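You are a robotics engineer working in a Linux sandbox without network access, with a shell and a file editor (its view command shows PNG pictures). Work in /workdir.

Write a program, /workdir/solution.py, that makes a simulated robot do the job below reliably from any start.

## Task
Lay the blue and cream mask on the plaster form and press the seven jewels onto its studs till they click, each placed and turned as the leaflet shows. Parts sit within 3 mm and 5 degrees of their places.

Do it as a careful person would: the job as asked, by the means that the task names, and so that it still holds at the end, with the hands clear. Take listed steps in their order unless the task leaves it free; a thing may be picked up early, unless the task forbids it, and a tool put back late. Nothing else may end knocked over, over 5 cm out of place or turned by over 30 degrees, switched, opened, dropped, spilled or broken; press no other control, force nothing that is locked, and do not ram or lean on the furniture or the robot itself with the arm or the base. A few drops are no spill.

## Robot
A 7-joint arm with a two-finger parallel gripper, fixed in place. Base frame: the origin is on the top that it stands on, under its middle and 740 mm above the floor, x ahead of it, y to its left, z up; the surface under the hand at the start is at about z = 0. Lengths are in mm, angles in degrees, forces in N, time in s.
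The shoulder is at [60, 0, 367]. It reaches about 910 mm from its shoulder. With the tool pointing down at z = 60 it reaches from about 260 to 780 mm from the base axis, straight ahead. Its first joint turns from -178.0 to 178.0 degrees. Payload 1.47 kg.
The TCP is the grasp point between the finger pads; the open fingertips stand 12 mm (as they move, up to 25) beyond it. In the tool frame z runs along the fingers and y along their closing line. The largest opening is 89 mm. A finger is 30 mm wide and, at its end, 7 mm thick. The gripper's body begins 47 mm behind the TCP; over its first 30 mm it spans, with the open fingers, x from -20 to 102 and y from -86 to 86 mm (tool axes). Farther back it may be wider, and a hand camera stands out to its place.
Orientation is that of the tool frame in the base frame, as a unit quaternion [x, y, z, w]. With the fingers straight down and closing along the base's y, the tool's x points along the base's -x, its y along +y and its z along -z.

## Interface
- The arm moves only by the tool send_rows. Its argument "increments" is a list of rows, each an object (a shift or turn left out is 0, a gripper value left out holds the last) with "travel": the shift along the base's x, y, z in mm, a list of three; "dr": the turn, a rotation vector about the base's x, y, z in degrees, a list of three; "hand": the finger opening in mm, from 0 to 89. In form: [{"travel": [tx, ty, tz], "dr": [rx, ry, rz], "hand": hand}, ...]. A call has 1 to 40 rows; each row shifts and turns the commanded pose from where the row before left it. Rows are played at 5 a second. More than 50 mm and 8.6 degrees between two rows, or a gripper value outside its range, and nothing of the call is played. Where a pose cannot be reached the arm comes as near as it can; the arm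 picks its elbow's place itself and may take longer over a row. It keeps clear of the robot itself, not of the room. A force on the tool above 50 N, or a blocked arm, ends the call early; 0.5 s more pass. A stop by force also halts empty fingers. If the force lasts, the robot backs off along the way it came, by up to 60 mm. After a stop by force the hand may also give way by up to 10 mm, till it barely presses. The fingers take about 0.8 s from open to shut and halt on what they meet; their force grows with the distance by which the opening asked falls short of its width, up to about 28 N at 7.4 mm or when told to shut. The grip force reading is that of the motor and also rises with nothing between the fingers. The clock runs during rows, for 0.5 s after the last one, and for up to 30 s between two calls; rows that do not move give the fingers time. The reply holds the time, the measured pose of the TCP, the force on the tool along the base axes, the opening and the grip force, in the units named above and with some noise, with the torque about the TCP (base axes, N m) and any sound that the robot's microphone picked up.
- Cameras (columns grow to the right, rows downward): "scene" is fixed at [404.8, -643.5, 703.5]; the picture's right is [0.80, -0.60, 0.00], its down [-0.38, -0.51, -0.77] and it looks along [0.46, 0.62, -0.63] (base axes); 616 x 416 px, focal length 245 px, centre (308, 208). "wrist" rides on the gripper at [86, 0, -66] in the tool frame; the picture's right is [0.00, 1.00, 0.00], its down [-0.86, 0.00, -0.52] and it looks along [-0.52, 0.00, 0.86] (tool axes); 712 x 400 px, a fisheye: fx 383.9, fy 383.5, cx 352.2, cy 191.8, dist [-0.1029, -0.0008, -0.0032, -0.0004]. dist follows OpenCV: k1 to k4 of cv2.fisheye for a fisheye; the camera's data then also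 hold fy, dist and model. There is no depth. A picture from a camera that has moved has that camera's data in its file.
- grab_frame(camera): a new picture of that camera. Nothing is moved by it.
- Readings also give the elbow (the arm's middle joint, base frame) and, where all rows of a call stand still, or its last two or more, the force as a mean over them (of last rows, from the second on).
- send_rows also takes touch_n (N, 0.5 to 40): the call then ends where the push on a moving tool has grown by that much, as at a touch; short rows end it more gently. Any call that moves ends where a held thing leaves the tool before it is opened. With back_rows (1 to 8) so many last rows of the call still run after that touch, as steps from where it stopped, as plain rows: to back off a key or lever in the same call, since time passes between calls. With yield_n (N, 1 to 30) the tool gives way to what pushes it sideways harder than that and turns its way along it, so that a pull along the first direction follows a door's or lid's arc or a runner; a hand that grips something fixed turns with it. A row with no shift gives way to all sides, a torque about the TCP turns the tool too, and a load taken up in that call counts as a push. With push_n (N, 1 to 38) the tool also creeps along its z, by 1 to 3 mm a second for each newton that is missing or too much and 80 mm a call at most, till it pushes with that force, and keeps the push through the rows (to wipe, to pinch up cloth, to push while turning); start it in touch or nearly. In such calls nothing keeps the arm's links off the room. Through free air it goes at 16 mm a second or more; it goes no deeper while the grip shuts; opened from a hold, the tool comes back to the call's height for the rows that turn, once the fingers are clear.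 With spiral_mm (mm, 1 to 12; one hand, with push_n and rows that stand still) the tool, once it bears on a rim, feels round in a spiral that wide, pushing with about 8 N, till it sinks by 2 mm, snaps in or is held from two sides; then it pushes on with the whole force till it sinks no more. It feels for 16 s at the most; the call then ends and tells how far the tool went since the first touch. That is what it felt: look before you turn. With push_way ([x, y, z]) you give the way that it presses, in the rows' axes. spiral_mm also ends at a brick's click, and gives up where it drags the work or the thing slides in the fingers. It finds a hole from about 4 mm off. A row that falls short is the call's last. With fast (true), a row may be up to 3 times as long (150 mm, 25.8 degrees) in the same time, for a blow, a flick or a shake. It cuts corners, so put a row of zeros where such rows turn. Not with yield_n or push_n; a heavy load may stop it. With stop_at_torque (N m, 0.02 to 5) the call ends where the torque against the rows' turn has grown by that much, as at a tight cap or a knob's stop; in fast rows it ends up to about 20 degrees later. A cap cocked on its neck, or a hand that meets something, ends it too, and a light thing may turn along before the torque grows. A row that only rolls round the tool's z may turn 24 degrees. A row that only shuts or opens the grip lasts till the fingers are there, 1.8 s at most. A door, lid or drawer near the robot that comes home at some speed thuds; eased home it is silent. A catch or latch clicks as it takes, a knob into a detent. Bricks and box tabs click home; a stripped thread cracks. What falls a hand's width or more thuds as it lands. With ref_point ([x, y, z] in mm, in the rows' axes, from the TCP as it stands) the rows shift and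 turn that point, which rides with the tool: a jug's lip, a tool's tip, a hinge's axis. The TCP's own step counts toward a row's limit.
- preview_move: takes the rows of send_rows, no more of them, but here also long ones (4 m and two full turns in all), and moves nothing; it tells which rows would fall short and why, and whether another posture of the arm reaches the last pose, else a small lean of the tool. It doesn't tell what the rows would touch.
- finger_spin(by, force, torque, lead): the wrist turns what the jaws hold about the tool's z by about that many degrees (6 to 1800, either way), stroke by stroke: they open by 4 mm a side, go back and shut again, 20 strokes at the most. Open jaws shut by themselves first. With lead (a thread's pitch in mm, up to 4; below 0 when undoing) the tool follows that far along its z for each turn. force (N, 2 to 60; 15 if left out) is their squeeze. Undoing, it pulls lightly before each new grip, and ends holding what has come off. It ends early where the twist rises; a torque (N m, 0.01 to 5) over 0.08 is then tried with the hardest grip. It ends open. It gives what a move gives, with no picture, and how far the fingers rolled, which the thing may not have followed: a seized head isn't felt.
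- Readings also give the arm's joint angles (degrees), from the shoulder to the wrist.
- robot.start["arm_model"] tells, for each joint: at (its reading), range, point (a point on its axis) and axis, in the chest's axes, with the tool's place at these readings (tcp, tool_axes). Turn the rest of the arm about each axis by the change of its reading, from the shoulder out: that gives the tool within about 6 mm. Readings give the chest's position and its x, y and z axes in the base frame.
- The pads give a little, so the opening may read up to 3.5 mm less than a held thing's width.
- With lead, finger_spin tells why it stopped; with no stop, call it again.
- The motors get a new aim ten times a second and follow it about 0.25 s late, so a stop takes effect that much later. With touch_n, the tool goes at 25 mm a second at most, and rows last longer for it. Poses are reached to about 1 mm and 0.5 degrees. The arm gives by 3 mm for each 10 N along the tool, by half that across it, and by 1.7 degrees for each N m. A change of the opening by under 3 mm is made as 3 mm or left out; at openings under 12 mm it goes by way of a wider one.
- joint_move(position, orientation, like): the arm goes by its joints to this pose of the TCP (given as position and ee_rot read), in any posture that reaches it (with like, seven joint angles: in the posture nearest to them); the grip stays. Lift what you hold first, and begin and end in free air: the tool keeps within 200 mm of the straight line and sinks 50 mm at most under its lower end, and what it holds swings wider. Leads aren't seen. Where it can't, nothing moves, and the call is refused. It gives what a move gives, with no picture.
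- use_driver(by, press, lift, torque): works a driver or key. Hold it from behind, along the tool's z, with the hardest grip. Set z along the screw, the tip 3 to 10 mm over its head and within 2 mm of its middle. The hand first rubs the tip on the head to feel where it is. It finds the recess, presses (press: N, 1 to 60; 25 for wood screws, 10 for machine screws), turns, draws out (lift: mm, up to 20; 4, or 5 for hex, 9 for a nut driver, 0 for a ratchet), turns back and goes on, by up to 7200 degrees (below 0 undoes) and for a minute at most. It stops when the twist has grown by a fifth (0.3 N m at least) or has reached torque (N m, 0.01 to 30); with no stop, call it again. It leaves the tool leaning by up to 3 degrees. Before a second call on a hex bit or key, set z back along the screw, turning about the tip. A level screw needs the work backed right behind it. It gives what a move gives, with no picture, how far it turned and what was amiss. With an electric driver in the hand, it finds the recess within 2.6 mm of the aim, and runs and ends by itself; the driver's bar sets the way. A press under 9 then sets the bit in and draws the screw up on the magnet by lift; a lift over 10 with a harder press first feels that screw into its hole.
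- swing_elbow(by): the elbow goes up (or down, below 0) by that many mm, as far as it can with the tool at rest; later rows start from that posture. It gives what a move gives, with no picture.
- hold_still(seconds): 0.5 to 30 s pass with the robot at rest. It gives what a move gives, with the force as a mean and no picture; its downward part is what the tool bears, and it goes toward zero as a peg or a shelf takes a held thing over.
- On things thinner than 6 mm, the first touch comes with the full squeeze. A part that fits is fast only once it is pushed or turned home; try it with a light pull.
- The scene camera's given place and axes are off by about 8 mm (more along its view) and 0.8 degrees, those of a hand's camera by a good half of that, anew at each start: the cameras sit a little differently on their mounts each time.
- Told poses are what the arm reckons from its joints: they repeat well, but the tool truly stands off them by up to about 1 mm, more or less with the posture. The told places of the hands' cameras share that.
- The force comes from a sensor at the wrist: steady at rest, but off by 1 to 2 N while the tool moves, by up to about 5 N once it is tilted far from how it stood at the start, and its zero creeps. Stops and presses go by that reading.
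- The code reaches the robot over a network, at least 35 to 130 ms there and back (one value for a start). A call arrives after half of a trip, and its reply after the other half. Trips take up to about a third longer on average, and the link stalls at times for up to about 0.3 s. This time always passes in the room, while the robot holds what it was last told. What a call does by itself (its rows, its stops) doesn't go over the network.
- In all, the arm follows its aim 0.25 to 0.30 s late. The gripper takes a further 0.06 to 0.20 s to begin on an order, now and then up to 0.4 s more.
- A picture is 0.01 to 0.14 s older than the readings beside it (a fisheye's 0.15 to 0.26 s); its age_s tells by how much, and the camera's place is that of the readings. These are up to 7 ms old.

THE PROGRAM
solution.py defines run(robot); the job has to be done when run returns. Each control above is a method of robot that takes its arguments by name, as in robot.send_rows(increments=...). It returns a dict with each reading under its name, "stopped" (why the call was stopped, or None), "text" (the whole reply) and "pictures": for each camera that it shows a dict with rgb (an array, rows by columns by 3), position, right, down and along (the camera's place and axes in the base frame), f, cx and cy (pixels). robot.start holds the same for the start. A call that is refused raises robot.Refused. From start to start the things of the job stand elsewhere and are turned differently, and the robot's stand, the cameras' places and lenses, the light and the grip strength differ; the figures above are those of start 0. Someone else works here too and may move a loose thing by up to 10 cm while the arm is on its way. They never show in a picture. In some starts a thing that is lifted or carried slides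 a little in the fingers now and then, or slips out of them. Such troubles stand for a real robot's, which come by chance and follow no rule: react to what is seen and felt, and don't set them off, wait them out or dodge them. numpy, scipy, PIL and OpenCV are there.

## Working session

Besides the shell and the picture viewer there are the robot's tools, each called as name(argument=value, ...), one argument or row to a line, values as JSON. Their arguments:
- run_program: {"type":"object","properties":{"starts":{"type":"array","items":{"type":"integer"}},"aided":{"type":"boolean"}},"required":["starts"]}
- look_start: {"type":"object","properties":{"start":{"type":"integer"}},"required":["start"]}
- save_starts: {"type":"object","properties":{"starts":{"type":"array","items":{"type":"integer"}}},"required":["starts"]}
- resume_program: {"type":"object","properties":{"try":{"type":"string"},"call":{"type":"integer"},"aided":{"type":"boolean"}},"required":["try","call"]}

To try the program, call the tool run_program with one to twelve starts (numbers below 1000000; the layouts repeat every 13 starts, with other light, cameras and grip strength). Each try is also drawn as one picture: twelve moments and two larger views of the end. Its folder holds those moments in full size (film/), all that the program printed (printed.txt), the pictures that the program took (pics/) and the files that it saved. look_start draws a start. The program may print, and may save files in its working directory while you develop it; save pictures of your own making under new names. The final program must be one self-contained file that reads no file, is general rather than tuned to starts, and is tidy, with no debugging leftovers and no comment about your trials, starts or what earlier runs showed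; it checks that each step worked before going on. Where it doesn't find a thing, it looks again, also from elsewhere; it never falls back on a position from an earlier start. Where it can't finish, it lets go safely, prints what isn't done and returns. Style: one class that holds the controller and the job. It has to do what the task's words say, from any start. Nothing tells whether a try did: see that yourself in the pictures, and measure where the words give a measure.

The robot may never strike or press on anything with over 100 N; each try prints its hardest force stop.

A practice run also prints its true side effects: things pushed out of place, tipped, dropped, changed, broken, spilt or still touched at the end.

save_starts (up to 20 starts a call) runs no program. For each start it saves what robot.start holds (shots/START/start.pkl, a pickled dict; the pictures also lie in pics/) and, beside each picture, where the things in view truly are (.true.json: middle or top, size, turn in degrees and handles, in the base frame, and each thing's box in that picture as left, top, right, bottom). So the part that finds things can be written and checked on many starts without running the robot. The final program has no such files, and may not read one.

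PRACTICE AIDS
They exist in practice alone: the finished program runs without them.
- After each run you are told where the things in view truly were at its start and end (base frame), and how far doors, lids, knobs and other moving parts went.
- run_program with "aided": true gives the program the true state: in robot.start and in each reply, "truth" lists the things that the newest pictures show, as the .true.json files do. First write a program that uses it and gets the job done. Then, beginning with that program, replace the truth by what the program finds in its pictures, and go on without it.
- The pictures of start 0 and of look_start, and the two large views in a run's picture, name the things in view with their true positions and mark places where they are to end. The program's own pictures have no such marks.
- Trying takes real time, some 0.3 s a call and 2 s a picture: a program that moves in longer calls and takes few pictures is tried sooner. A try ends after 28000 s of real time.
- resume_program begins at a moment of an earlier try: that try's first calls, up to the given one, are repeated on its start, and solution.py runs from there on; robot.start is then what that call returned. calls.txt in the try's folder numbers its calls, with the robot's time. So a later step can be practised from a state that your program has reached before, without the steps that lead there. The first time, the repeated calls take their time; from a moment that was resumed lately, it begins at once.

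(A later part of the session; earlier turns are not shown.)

View /workdir/pics/a.png

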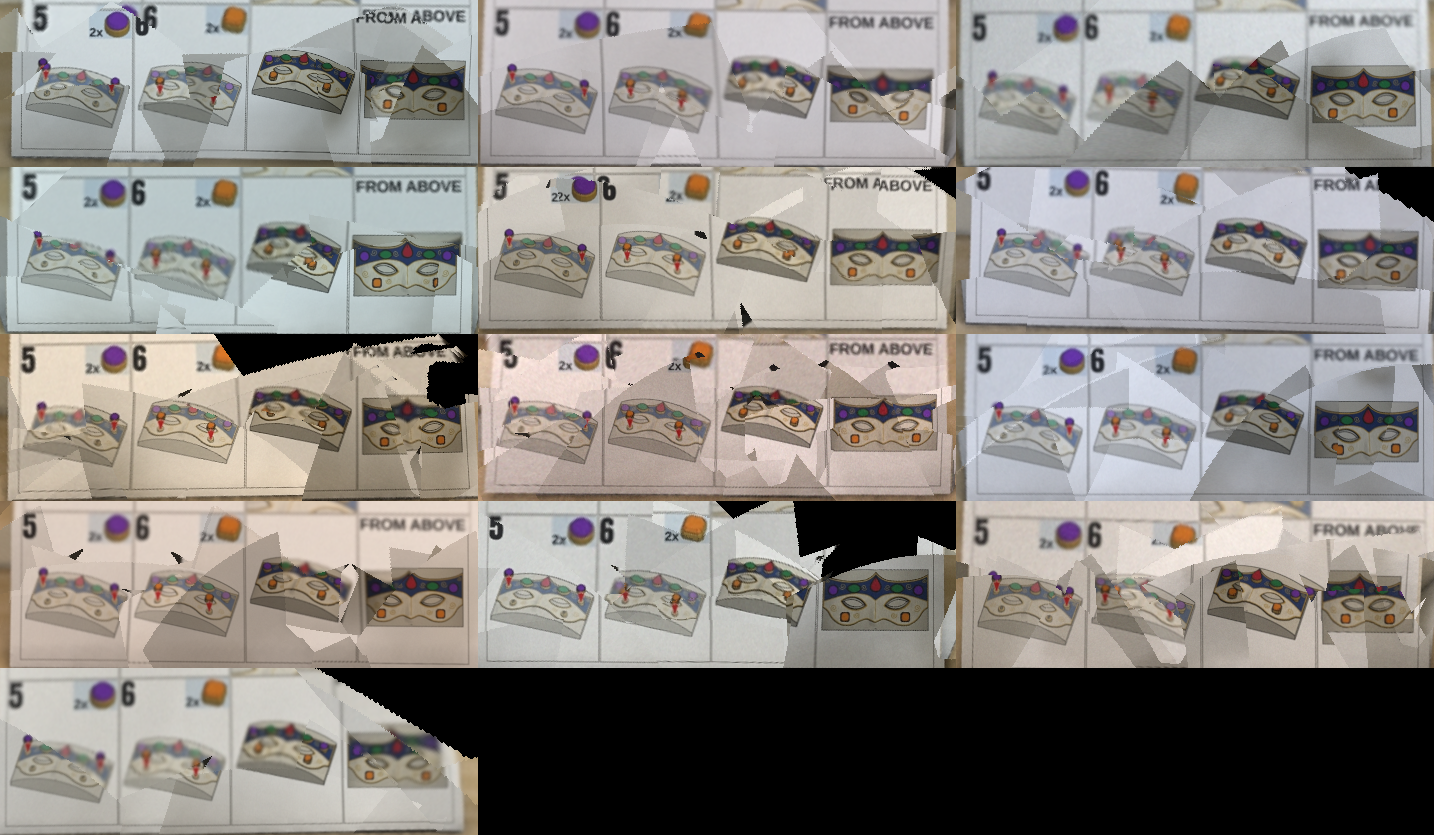

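```bash
cd /workdir && wc -l src/p*.py && cat src/p0_head.py src/p1_init.py
```

```text
   452 src/p0_head.py
    17 src/p1_init.py
   244 src/p2_arm.py
   159 src/p3_camera.py
   224 src/p4_survey.py
   192 src/p5_jewels.py
   172 src/p6_mask.py
   385 src/p7_set.py
  1845 total
"""Lay the mask on the plaster form and press the seven jewels onto its studs.

Lengths are in mm, angles in degrees, forces in N. Poses are 4x4 matrices in the
base frame. The form's and the mask's frames have x along the arch, y toward the
brow and their origin under the middle. A jewel's frame has its origin in the
mouth of its socket and z toward the stone.
"""
import re
from collections import namedtuple
from contextlib import suppress
from itertools import accumulate, chain, islice, repeat
from types import SimpleNamespace

import cv2
import numpy as np
from scipy import ndimage
from scipy.interpolate import CubicSpline
from scipy.optimize import least_squares, minimize
from scipy.spatial.transform import Rotation

X, Y, Z = np.eye(3)

# The robot.
SHOULDER = np.array([60.0, 0.0, 0.0])
LENS = np.array([86.0, 0.0, -66.0])
SIGHT = np.array([-0.5173, 0.0, 0.8558])
STAND_PLATE = ((-135, -130, 62), (138, 208, 101))
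STAND_POSTS = ((60, 0, 68, 420), (0, 0, 115, 65), (-115, 168, 36, 1200))
WIDE_OPEN, FINGER = 89.0, 7.0
OVERLOOK, HOVER, PACE = 470.0, 40.0, 35.0

# The board, the leaflet, the form and the mask.
BOARD_HALF = np.array([400.0, 130.0])
BOARD_TOP = 9.0
LEAFLET_HALF, LEAFLET_TOP, LEAFLET_LEAN = 210.0, 265.0, 27.0
ARCH_RADIUS = 150.0
FORM_HALF = np.array([95.0, 53.0])
FORM_TOP = 46.0
FORM_EYE, EYE_HALF, EYE_SLANT, EYE_HEIGHT, NOSE_HEIGHT = np.array([39.0, -6.3]), (21.0, 10.0), 10.0, 8.0, 9.5
MASK_HALF, MASK_TOP, MASK_END = (95.0, 47.0), 35.4, 92.3
MASK_SEAT = np.array([0.0, 1.6, 13.7])
CHEEK, CHEEK_FREE = (52.0, -7.0), 80.3
BOSS_RADIUS, STUD_RADIUS, STUD_HEIGHT = 6.3, 2.0, 4.7
BOSSES = np.array([[0, 23, 36.3], [39, 18, 33.35], [-39, 18, 33.35], [77, 15, 20.5],
                   [-77, 15, 20.5], [54, -32, 30.0], [-54, -32, 30.0]])
# Right-hand edges of the gold lines: x, y, the side the gold is on, the colour beside it.
MASK_LINES = (
    ((2, 8, 15, 24, 40, 60, 76, 90), (41.5, 36.4, 32.4, 29.9, 28.8, 29.8, 32.6, 37.9), 1, "blue"),
    ((3, 10, 20, 32, 50, 70, 90), (-0.3, 4.7, 8.1, 9.5, 8.1, 3.4, -3.0), -1, "blue"),
    ((20, 30, 40, 52, 64, 75, 84, 90), (-34.4, -38.1, -42.6, -44.5, -41.6, -32.9, -20.9, -15.3), -1, "cream"),
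    ((17, 24, 33, 43, 53, 61), (-7.4, -0.6, 3.8, 5.1, 3.2, -1.0), -1, "cream"),
    ((18, 26, 35, 45, 53, 61), (-15.7, -19.7, -21.2, -19.9, -16.1, -8.8), 1, "cream"))

# The jewels: rings (share of the outline, height) of the gold cup and of the stone.
CUP_RINGS = ((1.0, 0.0), (1.0, 7.8), (0.92, 8.1))
STONE_RINGS = ((0.92, 8.1), (0.83, 10.6), (0.66, 12.6), (0.45, 14.0))
JEWEL_HEIGHT, JEWEL_MIDDLE = 14.0, np.array([0.0, 0.0, 6.0])
CUP_MIDDLE, RIM_HEIGHT, RIM_INSET, FRINGE = 4.0, 8.0, 0.45, 0.4
UPRIGHT, ROUGH = 12.0, 8.0
JEWEL_PLAY, STUD_PLAY = 12.0, 5.0
SWING, TIPS_OFF, OVERHANG = (-63.0, 38.0), 74.0, 2.8
# The track of a fingertip that tips a jewel over: the way ahead, and the share of its height.
TOPPLING = np.array([[-4, 0.58], [0, 0.58], [8.5, 0.89], [18, 0.91]])
PRESSES, PROUD = (10, 19, 28, 38), 1.2
TOLERANCE = (3.0, 5.0)
SAME_AFTER = {"red": 360, "green": 180, "purple": 0, "orange": 90}
# The leaflet's steps: which jewel goes on which boss, with its axes along the mask's.
LEAFLET = (("red", 0), ("green", 1), ("green", 2), ("purple", 3), ("purple", 4),
           ("orange", 5), ("orange", 6))

# How a thing is held: the opening before, its width, the opening asked, the readings that mean it is held.
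Hold = namedtuple("Hold", "wide width shut least most")
CHEEK_HOLD, STUD_HOLD = Hold(WIDE_OPEN, 77.5, 73.5, 74.5, 81.0), Hold(16.0, 4.0, 0.0, 2.5, 14.0)

# How firmly a fit holds on to its guess: pixels for each mm of shift and degree of turn.
LOOSE = np.full(6, 0.01)
LEVEL = np.array([0.01, 0.01, 1.0, 1.0, 1.0, 0.01])
MOUNT_FIRM = np.array([0.1, 0.1, 0.05, 0.8, 0.8, 0.8])

# Each colour is a run of tints (log red/green, log blue/green), with the plaster as white.
BOARD_TINT = np.array([-0.11, 0.0, 0.03])
TINTS = {"board": ((-0.12, 0.04), (-0.1, -0.02)), "pale": ((0.0, 0.0), (0.02, -0.05)),
         "wood": ((0.08, -0.15), (0.2, -0.36)), "blue": ((-0.18, 0.32), (-0.7, 0.75)),
         "gold": ((0.16, -0.62), (0.3, -1.3)), "orange": ((0.44, -0.6), (0.52, -2.0)),
         "red": ((0.55, 0.0), (2.0, 1.0)), "green": ((-0.4, -0.3), (-2.0, -0.5)),
         "purple": ((0.24, 0.36), (1.0, 1.5))}


class Unfinished(Exception):
    """A step that cannot be done."""


def first(results):
    """The first of the results that is not None."""
    return next((result for result in results if result is not None), None)


def unit(v):
    v = np.asarray(v, float)
    return v / (np.linalg.norm(v, axis=-1, keepdims=True) + 1e-12)


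def turn(axis, degrees):
    """Rotation matrix, or a stack of them, about an axis."""
    return Rotation.from_rotvec(unit(axis) * np.radians(degrees)[..., None]).as_matrix()


def turn_vector(matrix):
    return np.degrees(Rotation.from_matrix(matrix).as_rotvec())


def frame(rotation=np.eye(3), origin=(0, 0, 0)):
    rotation, origin = np.asarray(rotation, float), np.asarray(origin, float)
    pose = np.zeros(np.broadcast_shapes(rotation.shape[:-2], origin.shape[:-1]) + (4, 4))
    pose[..., :3, :3], pose[..., :3, 3], pose[..., 3, 3] = rotation, origin, 1
    return pose


def inverse(pose):
    return np.linalg.inv(pose)


def place(pose, points):
    """Points of a frame (or of each of a stack of frames) in the frame above it."""
    points = np.asarray(points, float)
    if pose.ndim == 2 or points.ndim == 1:
        return (points @ np.swapaxes(pose[..., :3, :3], -1, -2)) + pose[..., :3, 3]
    return points @ np.swapaxes(pose[..., :3, :3], -1, -2) + pose[..., None, :3, 3]


def shifted(pose, shift):
    return frame(pose[..., :3, :3], pose[..., :3, 3] + shift)


def nudged(pose, step, pivot=(0, 0, 0)):
    """The pose after a shift and a turn (six numbers, base axes) about its point pivot."""
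    step = np.asarray(step, float)
    rotation = Rotation.from_rotvec(np.radians(step[..., 3:])).as_matrix() @ pose[:3, :3]
    return frame(rotation, place(pose, pivot) + step[..., :3] - rotation @ np.asarray(pivot, float))


def levelled(pose, height):
    """The pose set level at a height."""
    return frame(turn(Z, azimuth(pose[:3, 0])), [*pose[:2, 3], height])


def gap_between(a, b):
    """Distance and angle between two poses."""
    return (np.linalg.norm(a[:3, 3] - b[:3, 3]),
            np.linalg.norm(turn_vector(a[:3, :3] @ b[:3, :3].T)))


def azimuth(v):
    return np.degrees(np.arctan2(v[..., 1], v[..., 0]))


def tilt_of(pose):
    return np.degrees(np.arccos(np.clip(pose[..., 2, 2], -1, 1)))


def wrapped(degrees, period=360):
    return (degrees + period / 2) % period - period / 2


def hand_turn(heading, dip=0.0):
    """Fingers down with the camera toward heading; dip lowers the camera's side."""
    heading, dip = np.broadcast_arrays(np.asarray(heading, float), np.asarray(dip, float))
    return turn(Z, heading) @ np.diag([1.0, -1.0, -1.0]) @ turn(Y, -dip)


def lattice(*axes):
    return np.stack(np.meshgrid(*axes, indexing="ij"), -1).reshape(-1, len(axes)).astype(float)


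def box_distance(points, low, high):
    beyond = np.maximum(np.subtract(low, points), points - np.asarray(high))
    return np.linalg.norm(np.maximum(beyond, 0), axis=-1) + np.minimum(beyond.max(-1), 0)


def arch(x):
    return np.sqrt(ARCH_RADIUS ** 2 - np.minimum(np.square(x), 1e4)) - ARCH_RADIUS


def nose(x, y):
    return np.interp(y, (-36, 3), (NOSE_HEIGHT, 0)) * np.interp(np.abs(x), (3, 16), (1, 0))


def form_distance(points):
    """Distance from points of the form's frame to the form and its eyes."""
    x, y, z = np.abs(points[..., 0]), points[..., 1], points[..., 2]
    above = z - FORM_TOP - arch(x) - nose(x, y)
    u, v = np.moveaxis((np.stack([x, y], -1) - FORM_EYE) @ turn(Z, EYE_SLANT)[:2, :2], -1, 0)
    eyes = (np.abs(v) - EYE_HALF[1] * (1 - (u / EYE_HALF[0]) ** 2)) / np.hypot(1, u / EYE_HALF[0])
    return np.minimum(np.max([x - FORM_HALF[0], np.abs(y) - FORM_HALF[1], above], 0), np.maximum(eyes, above - EYE_HEIGHT))


def mask_distance(points, jewels):
    """Distance from points of the mask's frame to the mask, its bosses and its jewels."""
    x, y, z = np.abs(points[..., 0]), points[..., 1], points[..., 2]
    parts = [np.max([x - MASK_HALF[0], np.abs(y) - MASK_HALF[1], z - MASK_TOP - arch(x) - nose(x, y)], 0)]
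    for boss in BOSSES[BOSSES[:, 0] >= 0]:
        aside = np.hypot(x - boss[0], y - boss[1])
        parts += [np.maximum(aside - BOSS_RADIUS, z - boss[2]), np.maximum(aside - STUD_RADIUS, z - boss[2] - STUD_HEIGHT)]
    return np.min(parts + [jewel_distance(points - BOSSES[boss], kind) - 0.5 for boss, kind in jewels.items()], 0)


def jewel_distance(points, kind):
    """Distance from points of a jewel's frame to the prism round it."""
    ways = turn(Z, np.arange(0, 360, 22.5))[:, :2, 0].T
    aside = (points[..., :2] @ ways - (outline(kind) @ ways).max(0)).max(-1)
    return np.maximum(aside, np.abs(points[..., 2] - JEWEL_HEIGHT / 2) - JEWEL_HEIGHT / 2)


def fingertip(opening):
    """How far the fingertips stand beyond the TCP; they swing on 55 mm links."""
    return np.sqrt(55 ** 2 - (opening / 2 - 9) ** 2) - 30


def hand_shape(opening):
    """Points on the hand in the tool frame, and the room each of them needs."""
    half, tip, spread = opening / 2, fingertip(opening), 0.37 * (opening - 30)
    pads = lattice(np.linspace(-15, 15, 7), (half, half + FINGER), tip - np.array([0, 5, 10, 18, 28]))
    ribs = lattice((-9, 0, 9), (half + 11,), tip - np.array([16, 26]))
    links = np.vstack([lattice((-15, 15), (y,), (z,)) for y, z in np.linspace(
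        (half + 18, tip - 38), (62 + spread, -50 - spread), 4)])
    body = np.vstack([lattice((back, 0, front), np.linspace(-side, side, 5), (z,)) for z, back, front, side in (
        (-47, -22, 30, 50), (-80, -28, 33, 50), (-115, -33, 36, 48), (-155, -38, 38, 55),
        (-200, -38, 38, 38), (-250, -42, 42, 42))])
    fittings = np.vstack([lattice((-55,), (-17, 17), (-76, -98, -120)),
                          lattice((70, 86, 102), (-16, 16), (-58, -80, -100))])
    fingers = np.vstack([pads, ribs, links])
    room = np.r_[np.zeros(len(pads)), np.ones(len(ribs)), np.full(len(links), 3.0)]
    return (np.vstack([fingers, fingers * [1, -1, 1], body, fittings]),
            np.r_[room, room, np.full(len(body) + len(fittings), 6.0)])


def finer(ring, spacing):
    """A closed line with points put in between its corners."""
    return np.vstack([np.linspace(a, b, int(np.linalg.norm(b - a) / spacing + 0.5) or 1, endpoint=False)
                      for a, b in zip(ring, np.roll(ring, -1, 0))])


def outward(ring):
    """The normals of an anticlockwise closed line."""
    return unit(np.roll(ring, -1, 0) - np.roll(ring, 1, 0))[:, ::-1] * [1, -1]


def outline(kind):
    """A jewel's outline from above, anticlockwise."""
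    if kind == "orange":
        corner = np.array([[8, 5.5], [5.5, 8]])
        return np.vstack([corner, corner[::-1] * [-1, 1], -corner, corner[::-1] * [1, -1]])
    if kind == "green":
        along = np.linspace(1, -1, 15)[:-1]
        side = np.c_[14 * along, 8.5 * (1 - along ** 2)]
        return np.vstack([side, -side])
    if kind == "red":
        start = np.arccos(10.5 / 19.5)
        angles = np.pi / 2 + np.linspace(start, 2 * np.pi - start, 19)
        return np.vstack([[0, 19.5], 10.5 * np.c_[np.cos(angles), np.sin(angles)]]) - [0, 1.4]
    angles = np.radians(np.arange(0, 360, 15))
    return 9.5 * np.c_[np.cos(angles), np.sin(angles)]


def pinches(kind):
    """For hand headings round a jewel: the width held, the middle of the contacts and their skew."""
    headings, edge = np.arange(0, 360, 7.5), outline(kind)
    along = edge @ turn(Z, headings)[:, :2, 1].T
    near, far = (weights.T @ edge / weights.sum(0)[:, None] for weights in (np.exp(4 * along), np.exp(-4 * along)))
    return headings, np.ptp(along, axis=0), (near + far) / 2, np.abs(wrapped(azimuth(near - far) - headings - 90))


def pinch_poses(rotations, contacts, widths, aside, depth):
    """Tool poses whose pads meet the contacts that far aside of their middle and behind their tips."""
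    on_pad = np.c_[aside, 0 * aside, fingertip(widths) - depth]
    return frame(rotations, contacts - np.einsum("nij,nj->ni", rotations, on_pad))


def cheek_grasps():
    """Grasps across the mask's cheeks in its own frame, the squarest first."""
    pitch, side, heading = lattice((0, -10, 10, -20, 20, -30, 30), (-1, 1), (0, 180)).T
    dip = np.degrees(np.arcsin(CHEEK[0] / ARCH_RADIUS)) * side * np.cos(np.radians(heading)) + pitch
    contacts = np.c_[side * CHEEK[0], 0 * side + CHEEK[1], 0 * side + MASK_TOP + arch(CHEEK[0])]
    return pinch_poses(hand_turn(heading, dip), contacts, 0 * side + CHEEK_HOLD.width, 0 * side, 7.0)


def stud_grasps(bosses):
    """Grasps, in the mask's frame, of the studs of those of the bosses that stand free enough."""
    boss, heading = lattice([boss for boss in bosses if abs(BOSSES[boss, 0]) < 60], np.arange(0, 360, 30)).T
    return frame(hand_turn(heading), BOSSES[boss.astype(int)] + (1.0 + fingertip(STUD_HOLD.width)) * Z)


def jewel_hold(width, doubt, play=JEWEL_PLAY):
    return Hold(width + play, width, 0.0, width - doubt, width + doubt)


def jewel_corners(kind):
    edge = outline(kind)
    return np.vstack([np.c_[edge * share, np.full(len(edge), z)] for share, z in CUP_RINGS + STONE_RINGS[1:]])


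def jewel_skin(kind, spacing):
    """Patches of a jewel, less its blurred fringe: their middles, their areas as vectors, and which are stone."""
    edge = finer(outline(kind), spacing)
    edge -= FRINGE * outward(edge)
    profile = np.array([(0.3, 0.0), *CUP_RINGS, *STONE_RINGS[1:], (0.0, JEWEL_HEIGHT)])
    profile[:, 1] = np.clip(profile[:, 1], FRINGE, JEWEL_HEIGHT - FRINGE)
    rings = np.vstack([np.linspace(a, b, int(np.hypot(*(b - a) * [9, 1]) / spacing) + 1, endpoint=False)
                       for a, b in zip(profile, profile[1:])] + [profile[-1]])
    net = np.array([np.c_[edge * share, np.full(len(edge), z)] for share, z in rings])
    onward = np.roll(net, -1, 1)
    middles = ((net + onward)[1:] + (net + onward)[:-1]).reshape(-1, 3) / 4
    areas = np.cross(onward[1:] - net[:-1], net[1:] - onward[:-1]).reshape(-1, 3) / 2
    return middles, areas, (middles[:, 2] > CUP_RINGS[-1][1]).astype(int)


def stands(jewel):
    """Whether a measured jewel stands upright on the board or the table."""
    return jewel.level is not None and tilt_of(jewel.pose) < UPRIGHT


def letting_go_cost(tilt, fall, at_edge):
    """How bad it is to let a jewel go at that tilt and that high, on the flat or at the board's edge."""
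    flat = np.interp(tilt, (0, 35, 55, 95, 105), (0, 1, 9, 9, 20))
    return np.where(at_edge, 3 + np.abs(tilt - TIPS_OFF) / 4, flat) + np.maximum(fall, 0) / 3


def sample(image, pixels):
    """An image's values between its pixels; 0 outside it."""
    pixels = np.asarray(pixels, np.float32)
    flat = pixels.reshape(-1, 2)
    flat = np.resize(flat, (len(flat) // 1000 + 1, 1000, 2))
    values = cv2.remap(image, flat, None, cv2.INTER_LINEAR).reshape(-1, *image.shape[2:])
    return values[:pixels.size // 2].reshape(pixels.shape[:-1] + image.shape[2:])


def floor_grid(pose, half, cell):
    """Rows and columns of points on the table, along a pose's axes."""
    x, y = np.meshgrid(*(np.arange(-reach, reach + 1, cell) for reach in half))
    return place(levelled(pose, 0), np.stack([x, y, 0 * x], -1))


def best_spot(layers, floor, stencil, radius, yaws):
    """The level pose where a stencil fits the layers best, and its score in square mm."""
    across, down = floor[0, 1] - floor[0, 0], floor[1, 0] - floor[0, 0]
    cell = np.linalg.norm(across)
    steps = np.arange(-int(radius / cell), int(radius / cell) + 1)
    offsets = steps[None, :, None] * across + steps[:, None, None] * down
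    best = (None, -np.inf)
    for yaw in yaws:
        x, y, _ = np.moveaxis(offsets @ turn(Z, yaw), -1, 0)
        score = sum(cv2.filter2D(layer, -1, np.float32(kernel), borderType=cv2.BORDER_CONSTANT)
                    for layer, kernel in zip(layers, stencil(x, y))) * cell ** 2
        if score.max() > best[1]:
            best = (frame(turn(Z, yaw), floor[np.unravel_index(score.argmax(), score.shape)]), score.max())
    return best


def least_cost(costs_of, scale, probe):
    """The six numbers near 0 for which a grainy cost is least, and that cost."""
    probes = probe * np.vstack([np.eye(6), -np.eye(6)])

    def smoothed(step):
        costs = costs_of((step + probes) * scale)
        return costs.mean(), (costs[:6] - costs[6:]) / (2 * probe)

    found = minimize(smoothed, np.zeros(6), jac=True, method="L-BFGS-B", options={"maxfun": 30, "maxls": 5, "ftol": 1e-5})
    return found.x * scale, found.fun


def colour_chart():
    """How much each tint from -2 to 2, in steps of 0.02, belongs to each colour."""
    steps = np.linspace(-2, 2, 201)
    tints, away = np.stack(np.meshgrid(steps, steps), -1), []
    for start, end in np.array(list(TINTS.values())):
        along = np.clip((tints - start) @ (end - start) / np.sum((end - start) ** 2), 0, 1)
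        away.append(np.linalg.norm(tints - start - along[..., None] * (end - start), axis=-1))
    share = np.exp(-np.array(away) / (0.015 + 0.04 * np.minimum(np.linalg.norm(tints, axis=-1), 0.7)))
    return dict(zip(TINTS, np.float32(share / share.sum(0))))


def silhouette(corners, eye, spacing):
    """Points along the outline of a convex body as seen from eye, and their ways onward."""
    sight = corners - eye
    ahead = unit(sight.mean(0))
    right = unit(np.cross(ahead, [0.3, 0.9, 0.1]))
    flat = np.c_[sight @ right, sight @ np.cross(ahead, right)] / (sight @ ahead)[:, None]
    ring = corners[cv2.convexHull(np.float32(1000 * flat), returnPoints=False)[:, 0]]
    sides = np.roll(ring, -1, 0) - ring
    ends = np.cumsum(np.linalg.norm(sides, axis=1))
    marks = np.arange(spacing / 2, ends[-1], spacing)
    side = np.searchsorted(ends, marks)
    return ring[side] + sides[side] - unit(sides[side]) * (ends[side] - marks)[:, None], sides[side]


def arched_block(half, top):
    corners = lattice(np.linspace(-1, 1, 39) * half[0], (-half[1], half[1]), (0, 1))
    corners[:, 2] *= top + arch(corners[:, 0])
    return corners


def form_edges(eye):
    return (*silhouette(arched_block(FORM_HALF, FORM_TOP), eye, 3.0), None)


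def board_edges(eye):
    corners = lattice(*(np.array([-half, half]) for half in BOARD_HALF), (BOARD_TOP,))
    return (*silhouette(corners, eye, 10.0), None)


def mask_line(index, x):
    return np.interp(np.abs(x), *MASK_LINES[index][:2])


def mask_corners():
    """Points round the mask's rim."""
    x = np.tile(np.linspace(-1, 1, 19) * MASK_HALF[0], 2)
    return np.c_[x, np.r_[mask_line(0, x[:19]) + 5, mask_line(2, x[19:]) - 2], MASK_TOP - 2 + arch(x)]


def mask_skin(spacing):
    """Patches of the mask's face: their middles, their areas as vectors, and which are cream, blue or gold."""
    x, y = lattice(np.arange(spacing / 2, MASK_END, spacing), np.arange(-45, 42, spacing)).T
    brow, band, chin, lid, bag = (mask_line(index, x) for index in range(len(MASK_LINES)))
    blue = (y > band) & (y < brow)
    cream = (y < band - 4) & (y > chin) & (x > 12) & ~((y < lid) & (y > bag) & (x < 63))
    patches = [np.c_[x, y, blue][blue | cream]]
    for index, (xs, _, side, _) in enumerate(MASK_LINES):
        x = np.arange(xs[0], xs[-1], spacing)
        patches.append(np.c_[x, mask_line(index, x) + 1.5 * side, 0 * x + 2])
    x, y, paint = np.vstack([np.vstack(patches) * [side, 1, 1] for side in (1, -1)]).T
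    areas = spacing ** 2 * np.c_[x / (ARCH_RADIUS + arch(x)), 0 * x, x ** 0]
    return np.c_[x, y, MASK_TOP + arch(x)], areas, paint.astype(int)


def mask_edges(eye):
    """The mask's gold edges that face the eye, each run with the gold on its left."""
    beside, runs = {"blue": (1.0, 0.0, -0.5), "cream": (0.2, 0.0, -1.0)}, []
    for xs, ys, side, colour in MASK_LINES:
        x, line = np.arange(xs[0], xs[-1] + 0.1, 2.0), CubicSpline(xs, ys)
        runs.append((np.c_[x, line(x), MASK_TOP + arch(x)], side * np.c_[x ** 0, line(x, 1), -x / ARCH_RADIUS], colour))
    y = np.arange(0, 27, 2.0)
    runs.append((np.c_[0 * y + MASK_END, y, 0 * y + MASK_TOP + arch(MASK_END)], np.outer(y ** 0, -Y), "blue"))
    runs += [(points * [-1, 1, 1], onward * [1, -1, -1], colour) for points, onward, colour in runs]
    runs = [(points[shown], onward[shown], colour) for points, onward, colour in runs
            for shown in [(unit(eye - points) * unit(points * [1, 0, 0] + ARCH_RADIUS * Z)).sum(1) > 0.3]]
    spokes = turn(Z, np.arange(0, 360, 15.0)) @ X
    for boss in BOSSES:
        far = spokes[spokes @ unit((boss - eye) * [1, 1, 0]) > 0.1]
        runs.append((boss + BOSS_RADIUS * far, np.cross(Z, far), "blue" if boss[1] > 0 else "cream"))
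    return (np.vstack([run[0] for run in runs]), np.vstack([run[1] for run in runs]),
            np.vstack([np.tile(beside[run[2]], (len(run[0]), 1)) for run in runs]))


class MaskJeweller:
    """Finds the parts with the hand camera, lays the mask and sets the jewels."""

    def __init__(self, robot):
        self.robot = robot
        model, chest = robot.start["arm_model"], np.array(robot.start["chest position"], float)
        self.arm = SimpleNamespace(
            zero=np.array(model["at"], float), points=np.array(model["point"]) + chest, axes=unit(model["axis"]),
            ranges=np.array(model["range"]), tool=frame(np.transpose(model["tool_axes"]), np.array(model["tcp"]) + chest))
        self.board = self.leaflet = self.form = self.mask = self.load = None
        self.loose, self.set, self.misfits, self.laid, self.misses = [], {}, {}, False, 0
        self.mount, self.calibrated, self.white, self.overview = np.eye(4), False, None, []
        self.chart, self.clicked = colour_chart(), False
        self.shares = []
        self.note(robot.start)
```

```bash
cd /workdir && ls src dev && cat dev/mk.sh dev/full.py dev/tools.py dev/tr.sh
```

```text
dev:
base.py
c1.py
cache
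cases.pkl
e1.py
e10.py
e11.py
e12.py
e2.py
e3.py
e4.py
e7.py
e8.py
e9.py
f1.py
f11.npy
full.py
ident.py
j1.py
j2.py
j3.npy
j3.py
j4.py
j5.py
j6.py
j7.py
j8.py
k1.py
k2.py
kin.py
m1.py
m11.npy
m2.py
m3.npy
mask11.npy
mask11b.npy
mk.sh
mkr.sh
mkset.py
off.py
p1.py
py
q1.py
q2.py
q3.py
q4.py
q5.py
q6.py
state.py
sub.py
t1.py
tools.py
toy.py
tr.sh
truth.json
u.py
v.py
w1.py
w2.py
x1.py
x2.py
x3.py
x4.py
x5.py
y1.py
y2.py
y3.py
y4.py
y5.py
z1.py
z10.py
z11.py
z2.py
z3.py
z4.py
z5.py
z6.py
z7.py
z8.py
z9.py

src:
p0_head.py
p1_init.py
p2_arm.py
p3_camera.py
p4_survey.py
p5_jewels.py
p6_mask.py
p7_set.py
#!/bin/bash
# usage: mk.sh script [layout]
cd /workdir
cat src/p*.py dev/tools.py > solution.py
if [ -n "$2" ]; then python3 -c "
import json
print('\nTRUTH =',json.load(open('dev/truth.json'))['$2'])" >> solution.py; fi
cat dev/$1.py >> solution.py
python3 -c "import ast;ast.parse(open('solution.py').read())"


_out = open('trace.txt', 'w')
def _say(*a): print(*a, file=_out, flush=True)

def _trace(name, fmt):
    base = getattr(MaskJeweller, name)
    def wrap(s, *a, **k):
        s.tag = name if name in ('study', 'find_mask', 'find_form', 'carry_mask', 'mount_jewel', 'stand_up', 'look_round') else s.tag
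        out = base(s, *a, **k)
        try:
            text = fmt(s, out, *a, **k)
            if text is not None: _say('[%d|%d] %s' % (s.calls, len(s.log), name), text)
        except Exception as e: _say(name, 'fmt failed', repr(e))
        return out
    setattr(Dev, name, wrap)

def _p(T): return '%s yaw %.1f tilt %.1f' % (T[:3, 3].round(1), azimuth(T[:3, 0]), tilt_of(T)) if T is not None else None
def _rel(a, b):
    d = inverse(a) @ b
    return '%s %s' % (d[:3, 3].round(1), turn_vector(d[:3, :3]).round(1))
def _true(s, word, at, r=40):
    T = sorted([t for t in s.things if word in t['name'] and np.linalg.norm(t['centre'] - at) < r], key=lambda t: np.linalg.norm(t['centre'] - at))[:1]
    return ''.join('{%s %s y%.0f t%d}' % (t['name'][:6], np.int32(t['centre']), t['yaw'], t['tilt']) for t in T)
_trace('find_form', lambda s, o: _p(s.form) + _true(s, 'form', s.form[:3, 3]))
_trace('find_mask', lambda s, o, *a: _p(s.mask) + _true(s, 'mask', s.mask[:3, 3]) + ' %.2f' % s.agreement)
_trace('follow_form', lambda s, o, *a: 'rel seat ' + _rel(s.mask_seat(), s.mask))
_trace('identify', lambda s, o, v, m: '%s %s share %.2f views %d' % (o.kind, _p(o.pose), o.share, len(v)) + _true(s, 'jewel', place(o.pose, JEWEL_MIDDLE), 15))
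_trace('look_round', lambda s, o, a: (a, len(o)))
_trace('tow_mask', lambda s, o, *a: '%s %s' % (o, _p(s.mask)))
_trace('take', lambda s, o, g, w: '%s want %.1f got %.1f' % (o, w.width, getattr(s, 'closed', -1)))
_trace('take_jewel', lambda s, o, j, g, w: None if o is not None else 'FAILED %s' % (getattr(s, 'seen', None),))
_trace('travel', lambda s, o, g, *a: None if o is not None else 'FAILED %s %s' % (_p(np.reshape(g, (-1, 4, 4))[0]), s.reply['stopped']))
_trace('play', lambda s, o, r, **k: None if o or k.get('touch_n') == 5 and len(r) > 7 else 'stopped: %s' % s.reply['stopped'])
_trace('measure_mask', lambda s, o, v, p, *a: 'NONE %.2f' % s.agreement if o is None else ('moved ' + _rel(p, o) + ' %.2f' % s.agreement if len(v) == 1 else None))
_trace('plan_righting', lambda s, o, j, k: 'NONE' if o is None else '%s tilt %.0f hand %.0f pitch %.0f' % (j.kind, tilt_of(j.pose), 180 - tilt_of(j.pose @ o[0]), np.degrees(np.arctan2(-o[0][2, 0], -o[0][2, 2]))))
def _before(s, kind, held):
    s.let_go = (round(float(tilt_of(s.tool @ held))), round(float(place(s.tool @ held, jewel_corners(kind))[:, 2].min() - BOARD_TOP), 1), round(float(s.off_board(place(s.tool @ held, JEWEL_MIDDLE))), 1))
    _say('   let go at tilt, fall, off', s.let_go, _p(s.tool @ held), 'hand %.0f' % (180 - tilt_of(s.tool)))
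_trace('topple', lambda s, o, j, p: '%s tilt %.0f' % (j.kind, tilt_of(j.pose)))
Dev.before_release = _before
_trace('inspect', lambda s, o: ' '.join(_sits(s, b) for b in s.set) + ' least share %.2f' % min(s.shares + [1]))
def _held(view_index, s, kind):
    l = s.log[view_index]
    T = [t for t in l['truth'] if kind in t['name'] and np.linalg.norm(t['centre'] - l['tool'][:3, 3]) < 90]
    T = sorted(T, key=lambda t: np.linalg.norm(t['centre'] - l['tool'][:3, 3]))[:1]
    return ''.join('%s y%.0f t%d' % (place(inverse(l['tool']), t['centre']).round(1), wrapped(t['yaw'] - azimuth(l['tool'][:3, 0])), t['tilt']) for t in T)
_trace('slide', lambda s, o, a, b, h: '%.1f' % o + ' %s > %s' % (_held(-2, s, h.kind), _held(-1, s, h.kind)))
_trace('carry_mask', lambda s, o, *a: 'height %.0f form agreement %.2f' % (a[1], getattr(s, 'form_agreement', -1)))
_trace('straighten', lambda s, o: '')

def _press(s, home, forces):
    s.marks = []; s.home = home
    out = MaskJeweller.press(s, home, forces)
    _say('[%d] press' % s.calls, 'top' if len(forces) > 1 else 'seat', s.clicked, ' '.join(s.marks), '->', (inverse(home) @ s.tool)[:3, 3].round(1), turn_vector((inverse(home) @ s.tool)[:3, :3]).round(1))
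    s.home = None
    return out
Dev.press = _press
def _sits(s, boss):
    m = [t for t in s.things if 'mask' in t['name']]
    T = [t for t in s.things if t['name'].endswith('jewel') and np.linalg.norm(t['centre'] - s.seat(boss)[:3, 3]) < 14]
    if not m or not T: return '?'
    return '{%d t%d z%d}' % (wrapped(T[0]['yaw'] - m[0]['yaw'], SAME_AFTER[T[0]['name'].split()[0]] or 1), T[0]['tilt'], T[0]['foot_top_z'][0])
_trace('check_fit', lambda s, o, b: 'misfit %d: %.1f/%.1f %s' % (b, *s.misfits[b], _sits(s, b)) if o is not None else 'NONE')

class Counted:
    def __init__(c, robot, s): c.robot, c.s = robot, s
    def __getattr__(c, name):
        f = getattr(c.robot, name)
        if name in ('start', 'Refused'): return f
        def call(**k):
            c.s.calls += 1
            try: r = f(**k)
            except c.robot.Refused as e: _say('[%d] REFUSED' % c.s.calls, name, str(e)[:150]); c.s.calls -= 1; raise
            if getattr(c.s, 'home', None) is not None and name == 'send_rows' and ('push_n' in k or 'touch_n' in k):
                c.s.marks.append('%s:%.1f%s' % (k.get('push_n', 't'), place(inverse(c.s.home), r['position'])[2], '!' if r.get('heard') else ''))
            if r.get('heard'):
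                c.s.click_force = k.get('push_n')
                if r['heard'] != 'snap': _say('[%d] HEARD' % c.s.calls, r['heard'])
            return r
        return call


def run(robot):
    s = Dev(robot); s.calls = 0; s.click_force = None; s.robot = Counted(robot, s)
    try:
        s.run()
    finally:
        s.save()


import pickle, json, time, copy
np.set_printoptions(suppress=True, linewidth=170, precision=2)


class Dev(MaskJeweller):
    def __init__(s, robot):
        s.log = []; s.known = {}; s.tag = ''; s.things = []
        super().__init__(robot)

    def note(s, reply):
        if reply.get('truth'): s.learn(reply['truth'])
        return super().note(reply)

    def learn(s, truth):
        things = truth['things'] if isinstance(truth, dict) else truth
        s.things = things

    def shot(s, name):
        s.note(s.robot.hold_still(seconds=0.5))
        o = s.robot.grab_frame(camera='wrist')
        if o.get('truth'): s.learn(o['truth'])
        s.log.append(dict(name=name, pic=o['pictures']['wrist'], truth=o.get('truth'), tool=s.tool, opening=s.opening))

    def view_of(s, shot):
        if s.log is not None:
            s.log.append(dict(name=s.tag, pic=shot, tool=s.tool, opening=s.opening, truth=s.things, t=s.reply['time'], joints=s.joints, state=copy.deepcopy({k: getattr(s, k) for k in ('mount', 'calibrated', 'white', 'board', 'form', 'mask', 'leaflet', 'loose', 'set')})))
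        return super().view_of(shot)

    def find(s, word):
        return [t for t in s.things if word in t['name']]

    def say(s, tag):
        r = s.reply
        print(tag, 't', r['time'], 'pos', r['position'], 'F', r['contact_force'], 'T', r['ft_torque'], 'w', r['gripper_width'], r['gripper_force'],
              'stop', r['stopped'], {k: v for k, v in r.items() if 'sound' in k or 'hear' in k})

    def view(s, target, heading, dip, dist):
        R = hand_turn(heading, dip)
        return frame(R, np.asarray(target, float) - R @ (LENS + SIGHT * dist))

    def save(s):
        pickle.dump(s.log, open('log.pkl', 'wb'))

    def load_truth(s, T):
        for t in T:
            if 'board' in t['name']: s.board = frame(turn(Z, t['yaw']), [*t['centre'][:2], 0])
            if 'leaflet' in t['name']: s.leaflet = SimpleNamespace(pose=frame(turn(Z, t['yaw']), [*t['centre'][:2], 0]) @ frame(origin=[0, -96, 0]), half=210)
            if 'form' in t['name']: s.form = frame(turn(Z, t['yaw']), [*t['centre'][:2], 9.3])
            if 'mask' in t['name']: s.mask = frame(turn(Z, t['yaw']), [*t['centre'][:2], 9.3])
            if t['name'].endswith('jewel'):
                k = t['name'].split()[0]; p = frame(turn(Z, t['yaw']), [*t['centre'][:2], t['foot_top_z'][0] + .3])
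                if k == 'red': p = p @ frame(np.eye(3), [0, -4.5, 0])
                s.loose.append(SimpleNamespace(kind=k, pose=p, doubt=1, tilt=t['tilt']))
#!/bin/bash
# compact summary of traces
cd /workdir
for d in "$@"; do for r in runs/$d*; do echo "== $r"; python3 - $r <<'F'
import sys,re
out=[]
for l in open(sys.argv[1]+'/trace.txt'):
    l=l.strip()
    n=re.match(r'\[(\d+)',l); n=n.group(1) if n else ''
    if ' press top True' in l: out.append('C'+re.search(r'(\d+):[-\d.]+!',l).group(1))
    elif ' press top' in l: out.append('\n  '+l[:150]+'\n')
    elif ' press seat' in l:
        z=float(re.search(r'3:([-\d.]+)!? ->',l).group(1)); out.append('| s%.1f%s'%(z,'C' if 'True' in l else ''))
    elif ' misfit ' in l and 'NONE' not in l:
        m=re.search(r'(\d): ([\d.]+)/([-\d.]+) (.*)',l); t=re.search(r'{(-?\d+) t(\d+) z(\d+)',l)
        out.append('m%s/%s'%(m.group(3),t.group(1) if t else '?'))
    elif 'let go' in l: out.append('put%s'%re.search(r'\((\d+)',l).group(1))
    elif ' slide ' in l:
        v=float(l.split()[2]); 
        if v>=1.2: out.append('slide%.1f'%v)
    elif 'HEARD' in l: out.append('[%s]%s'%(n,l.split('HEARD')[1]))
    elif 'left the tool' in l and 'play' in l: out.append('[%s]slip'%n)
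    elif 'left the tool' in l: pass
    elif 'topple' in l: out.append('topple')
    elif 'tow_mask' in l: out.append('tow')
    elif 'carry_mask' in l: out.append('carry')
    elif 'look_round' in l: out.append('search')
    elif re.search('FAILED|NONE|stopped|take False|fmt failed',l): out.append('\n  '+re.sub('the force on the tool changed.*','touch',l)[:130]+'\n')
print(' '.join(out)); print('  END', [l for l in open(sys.argv[1]+'/trace.txt') if ' inspect ' in l or 'find_form' in l][-1].split('inspect')[-1].strip()[:130])
F
done; done
```

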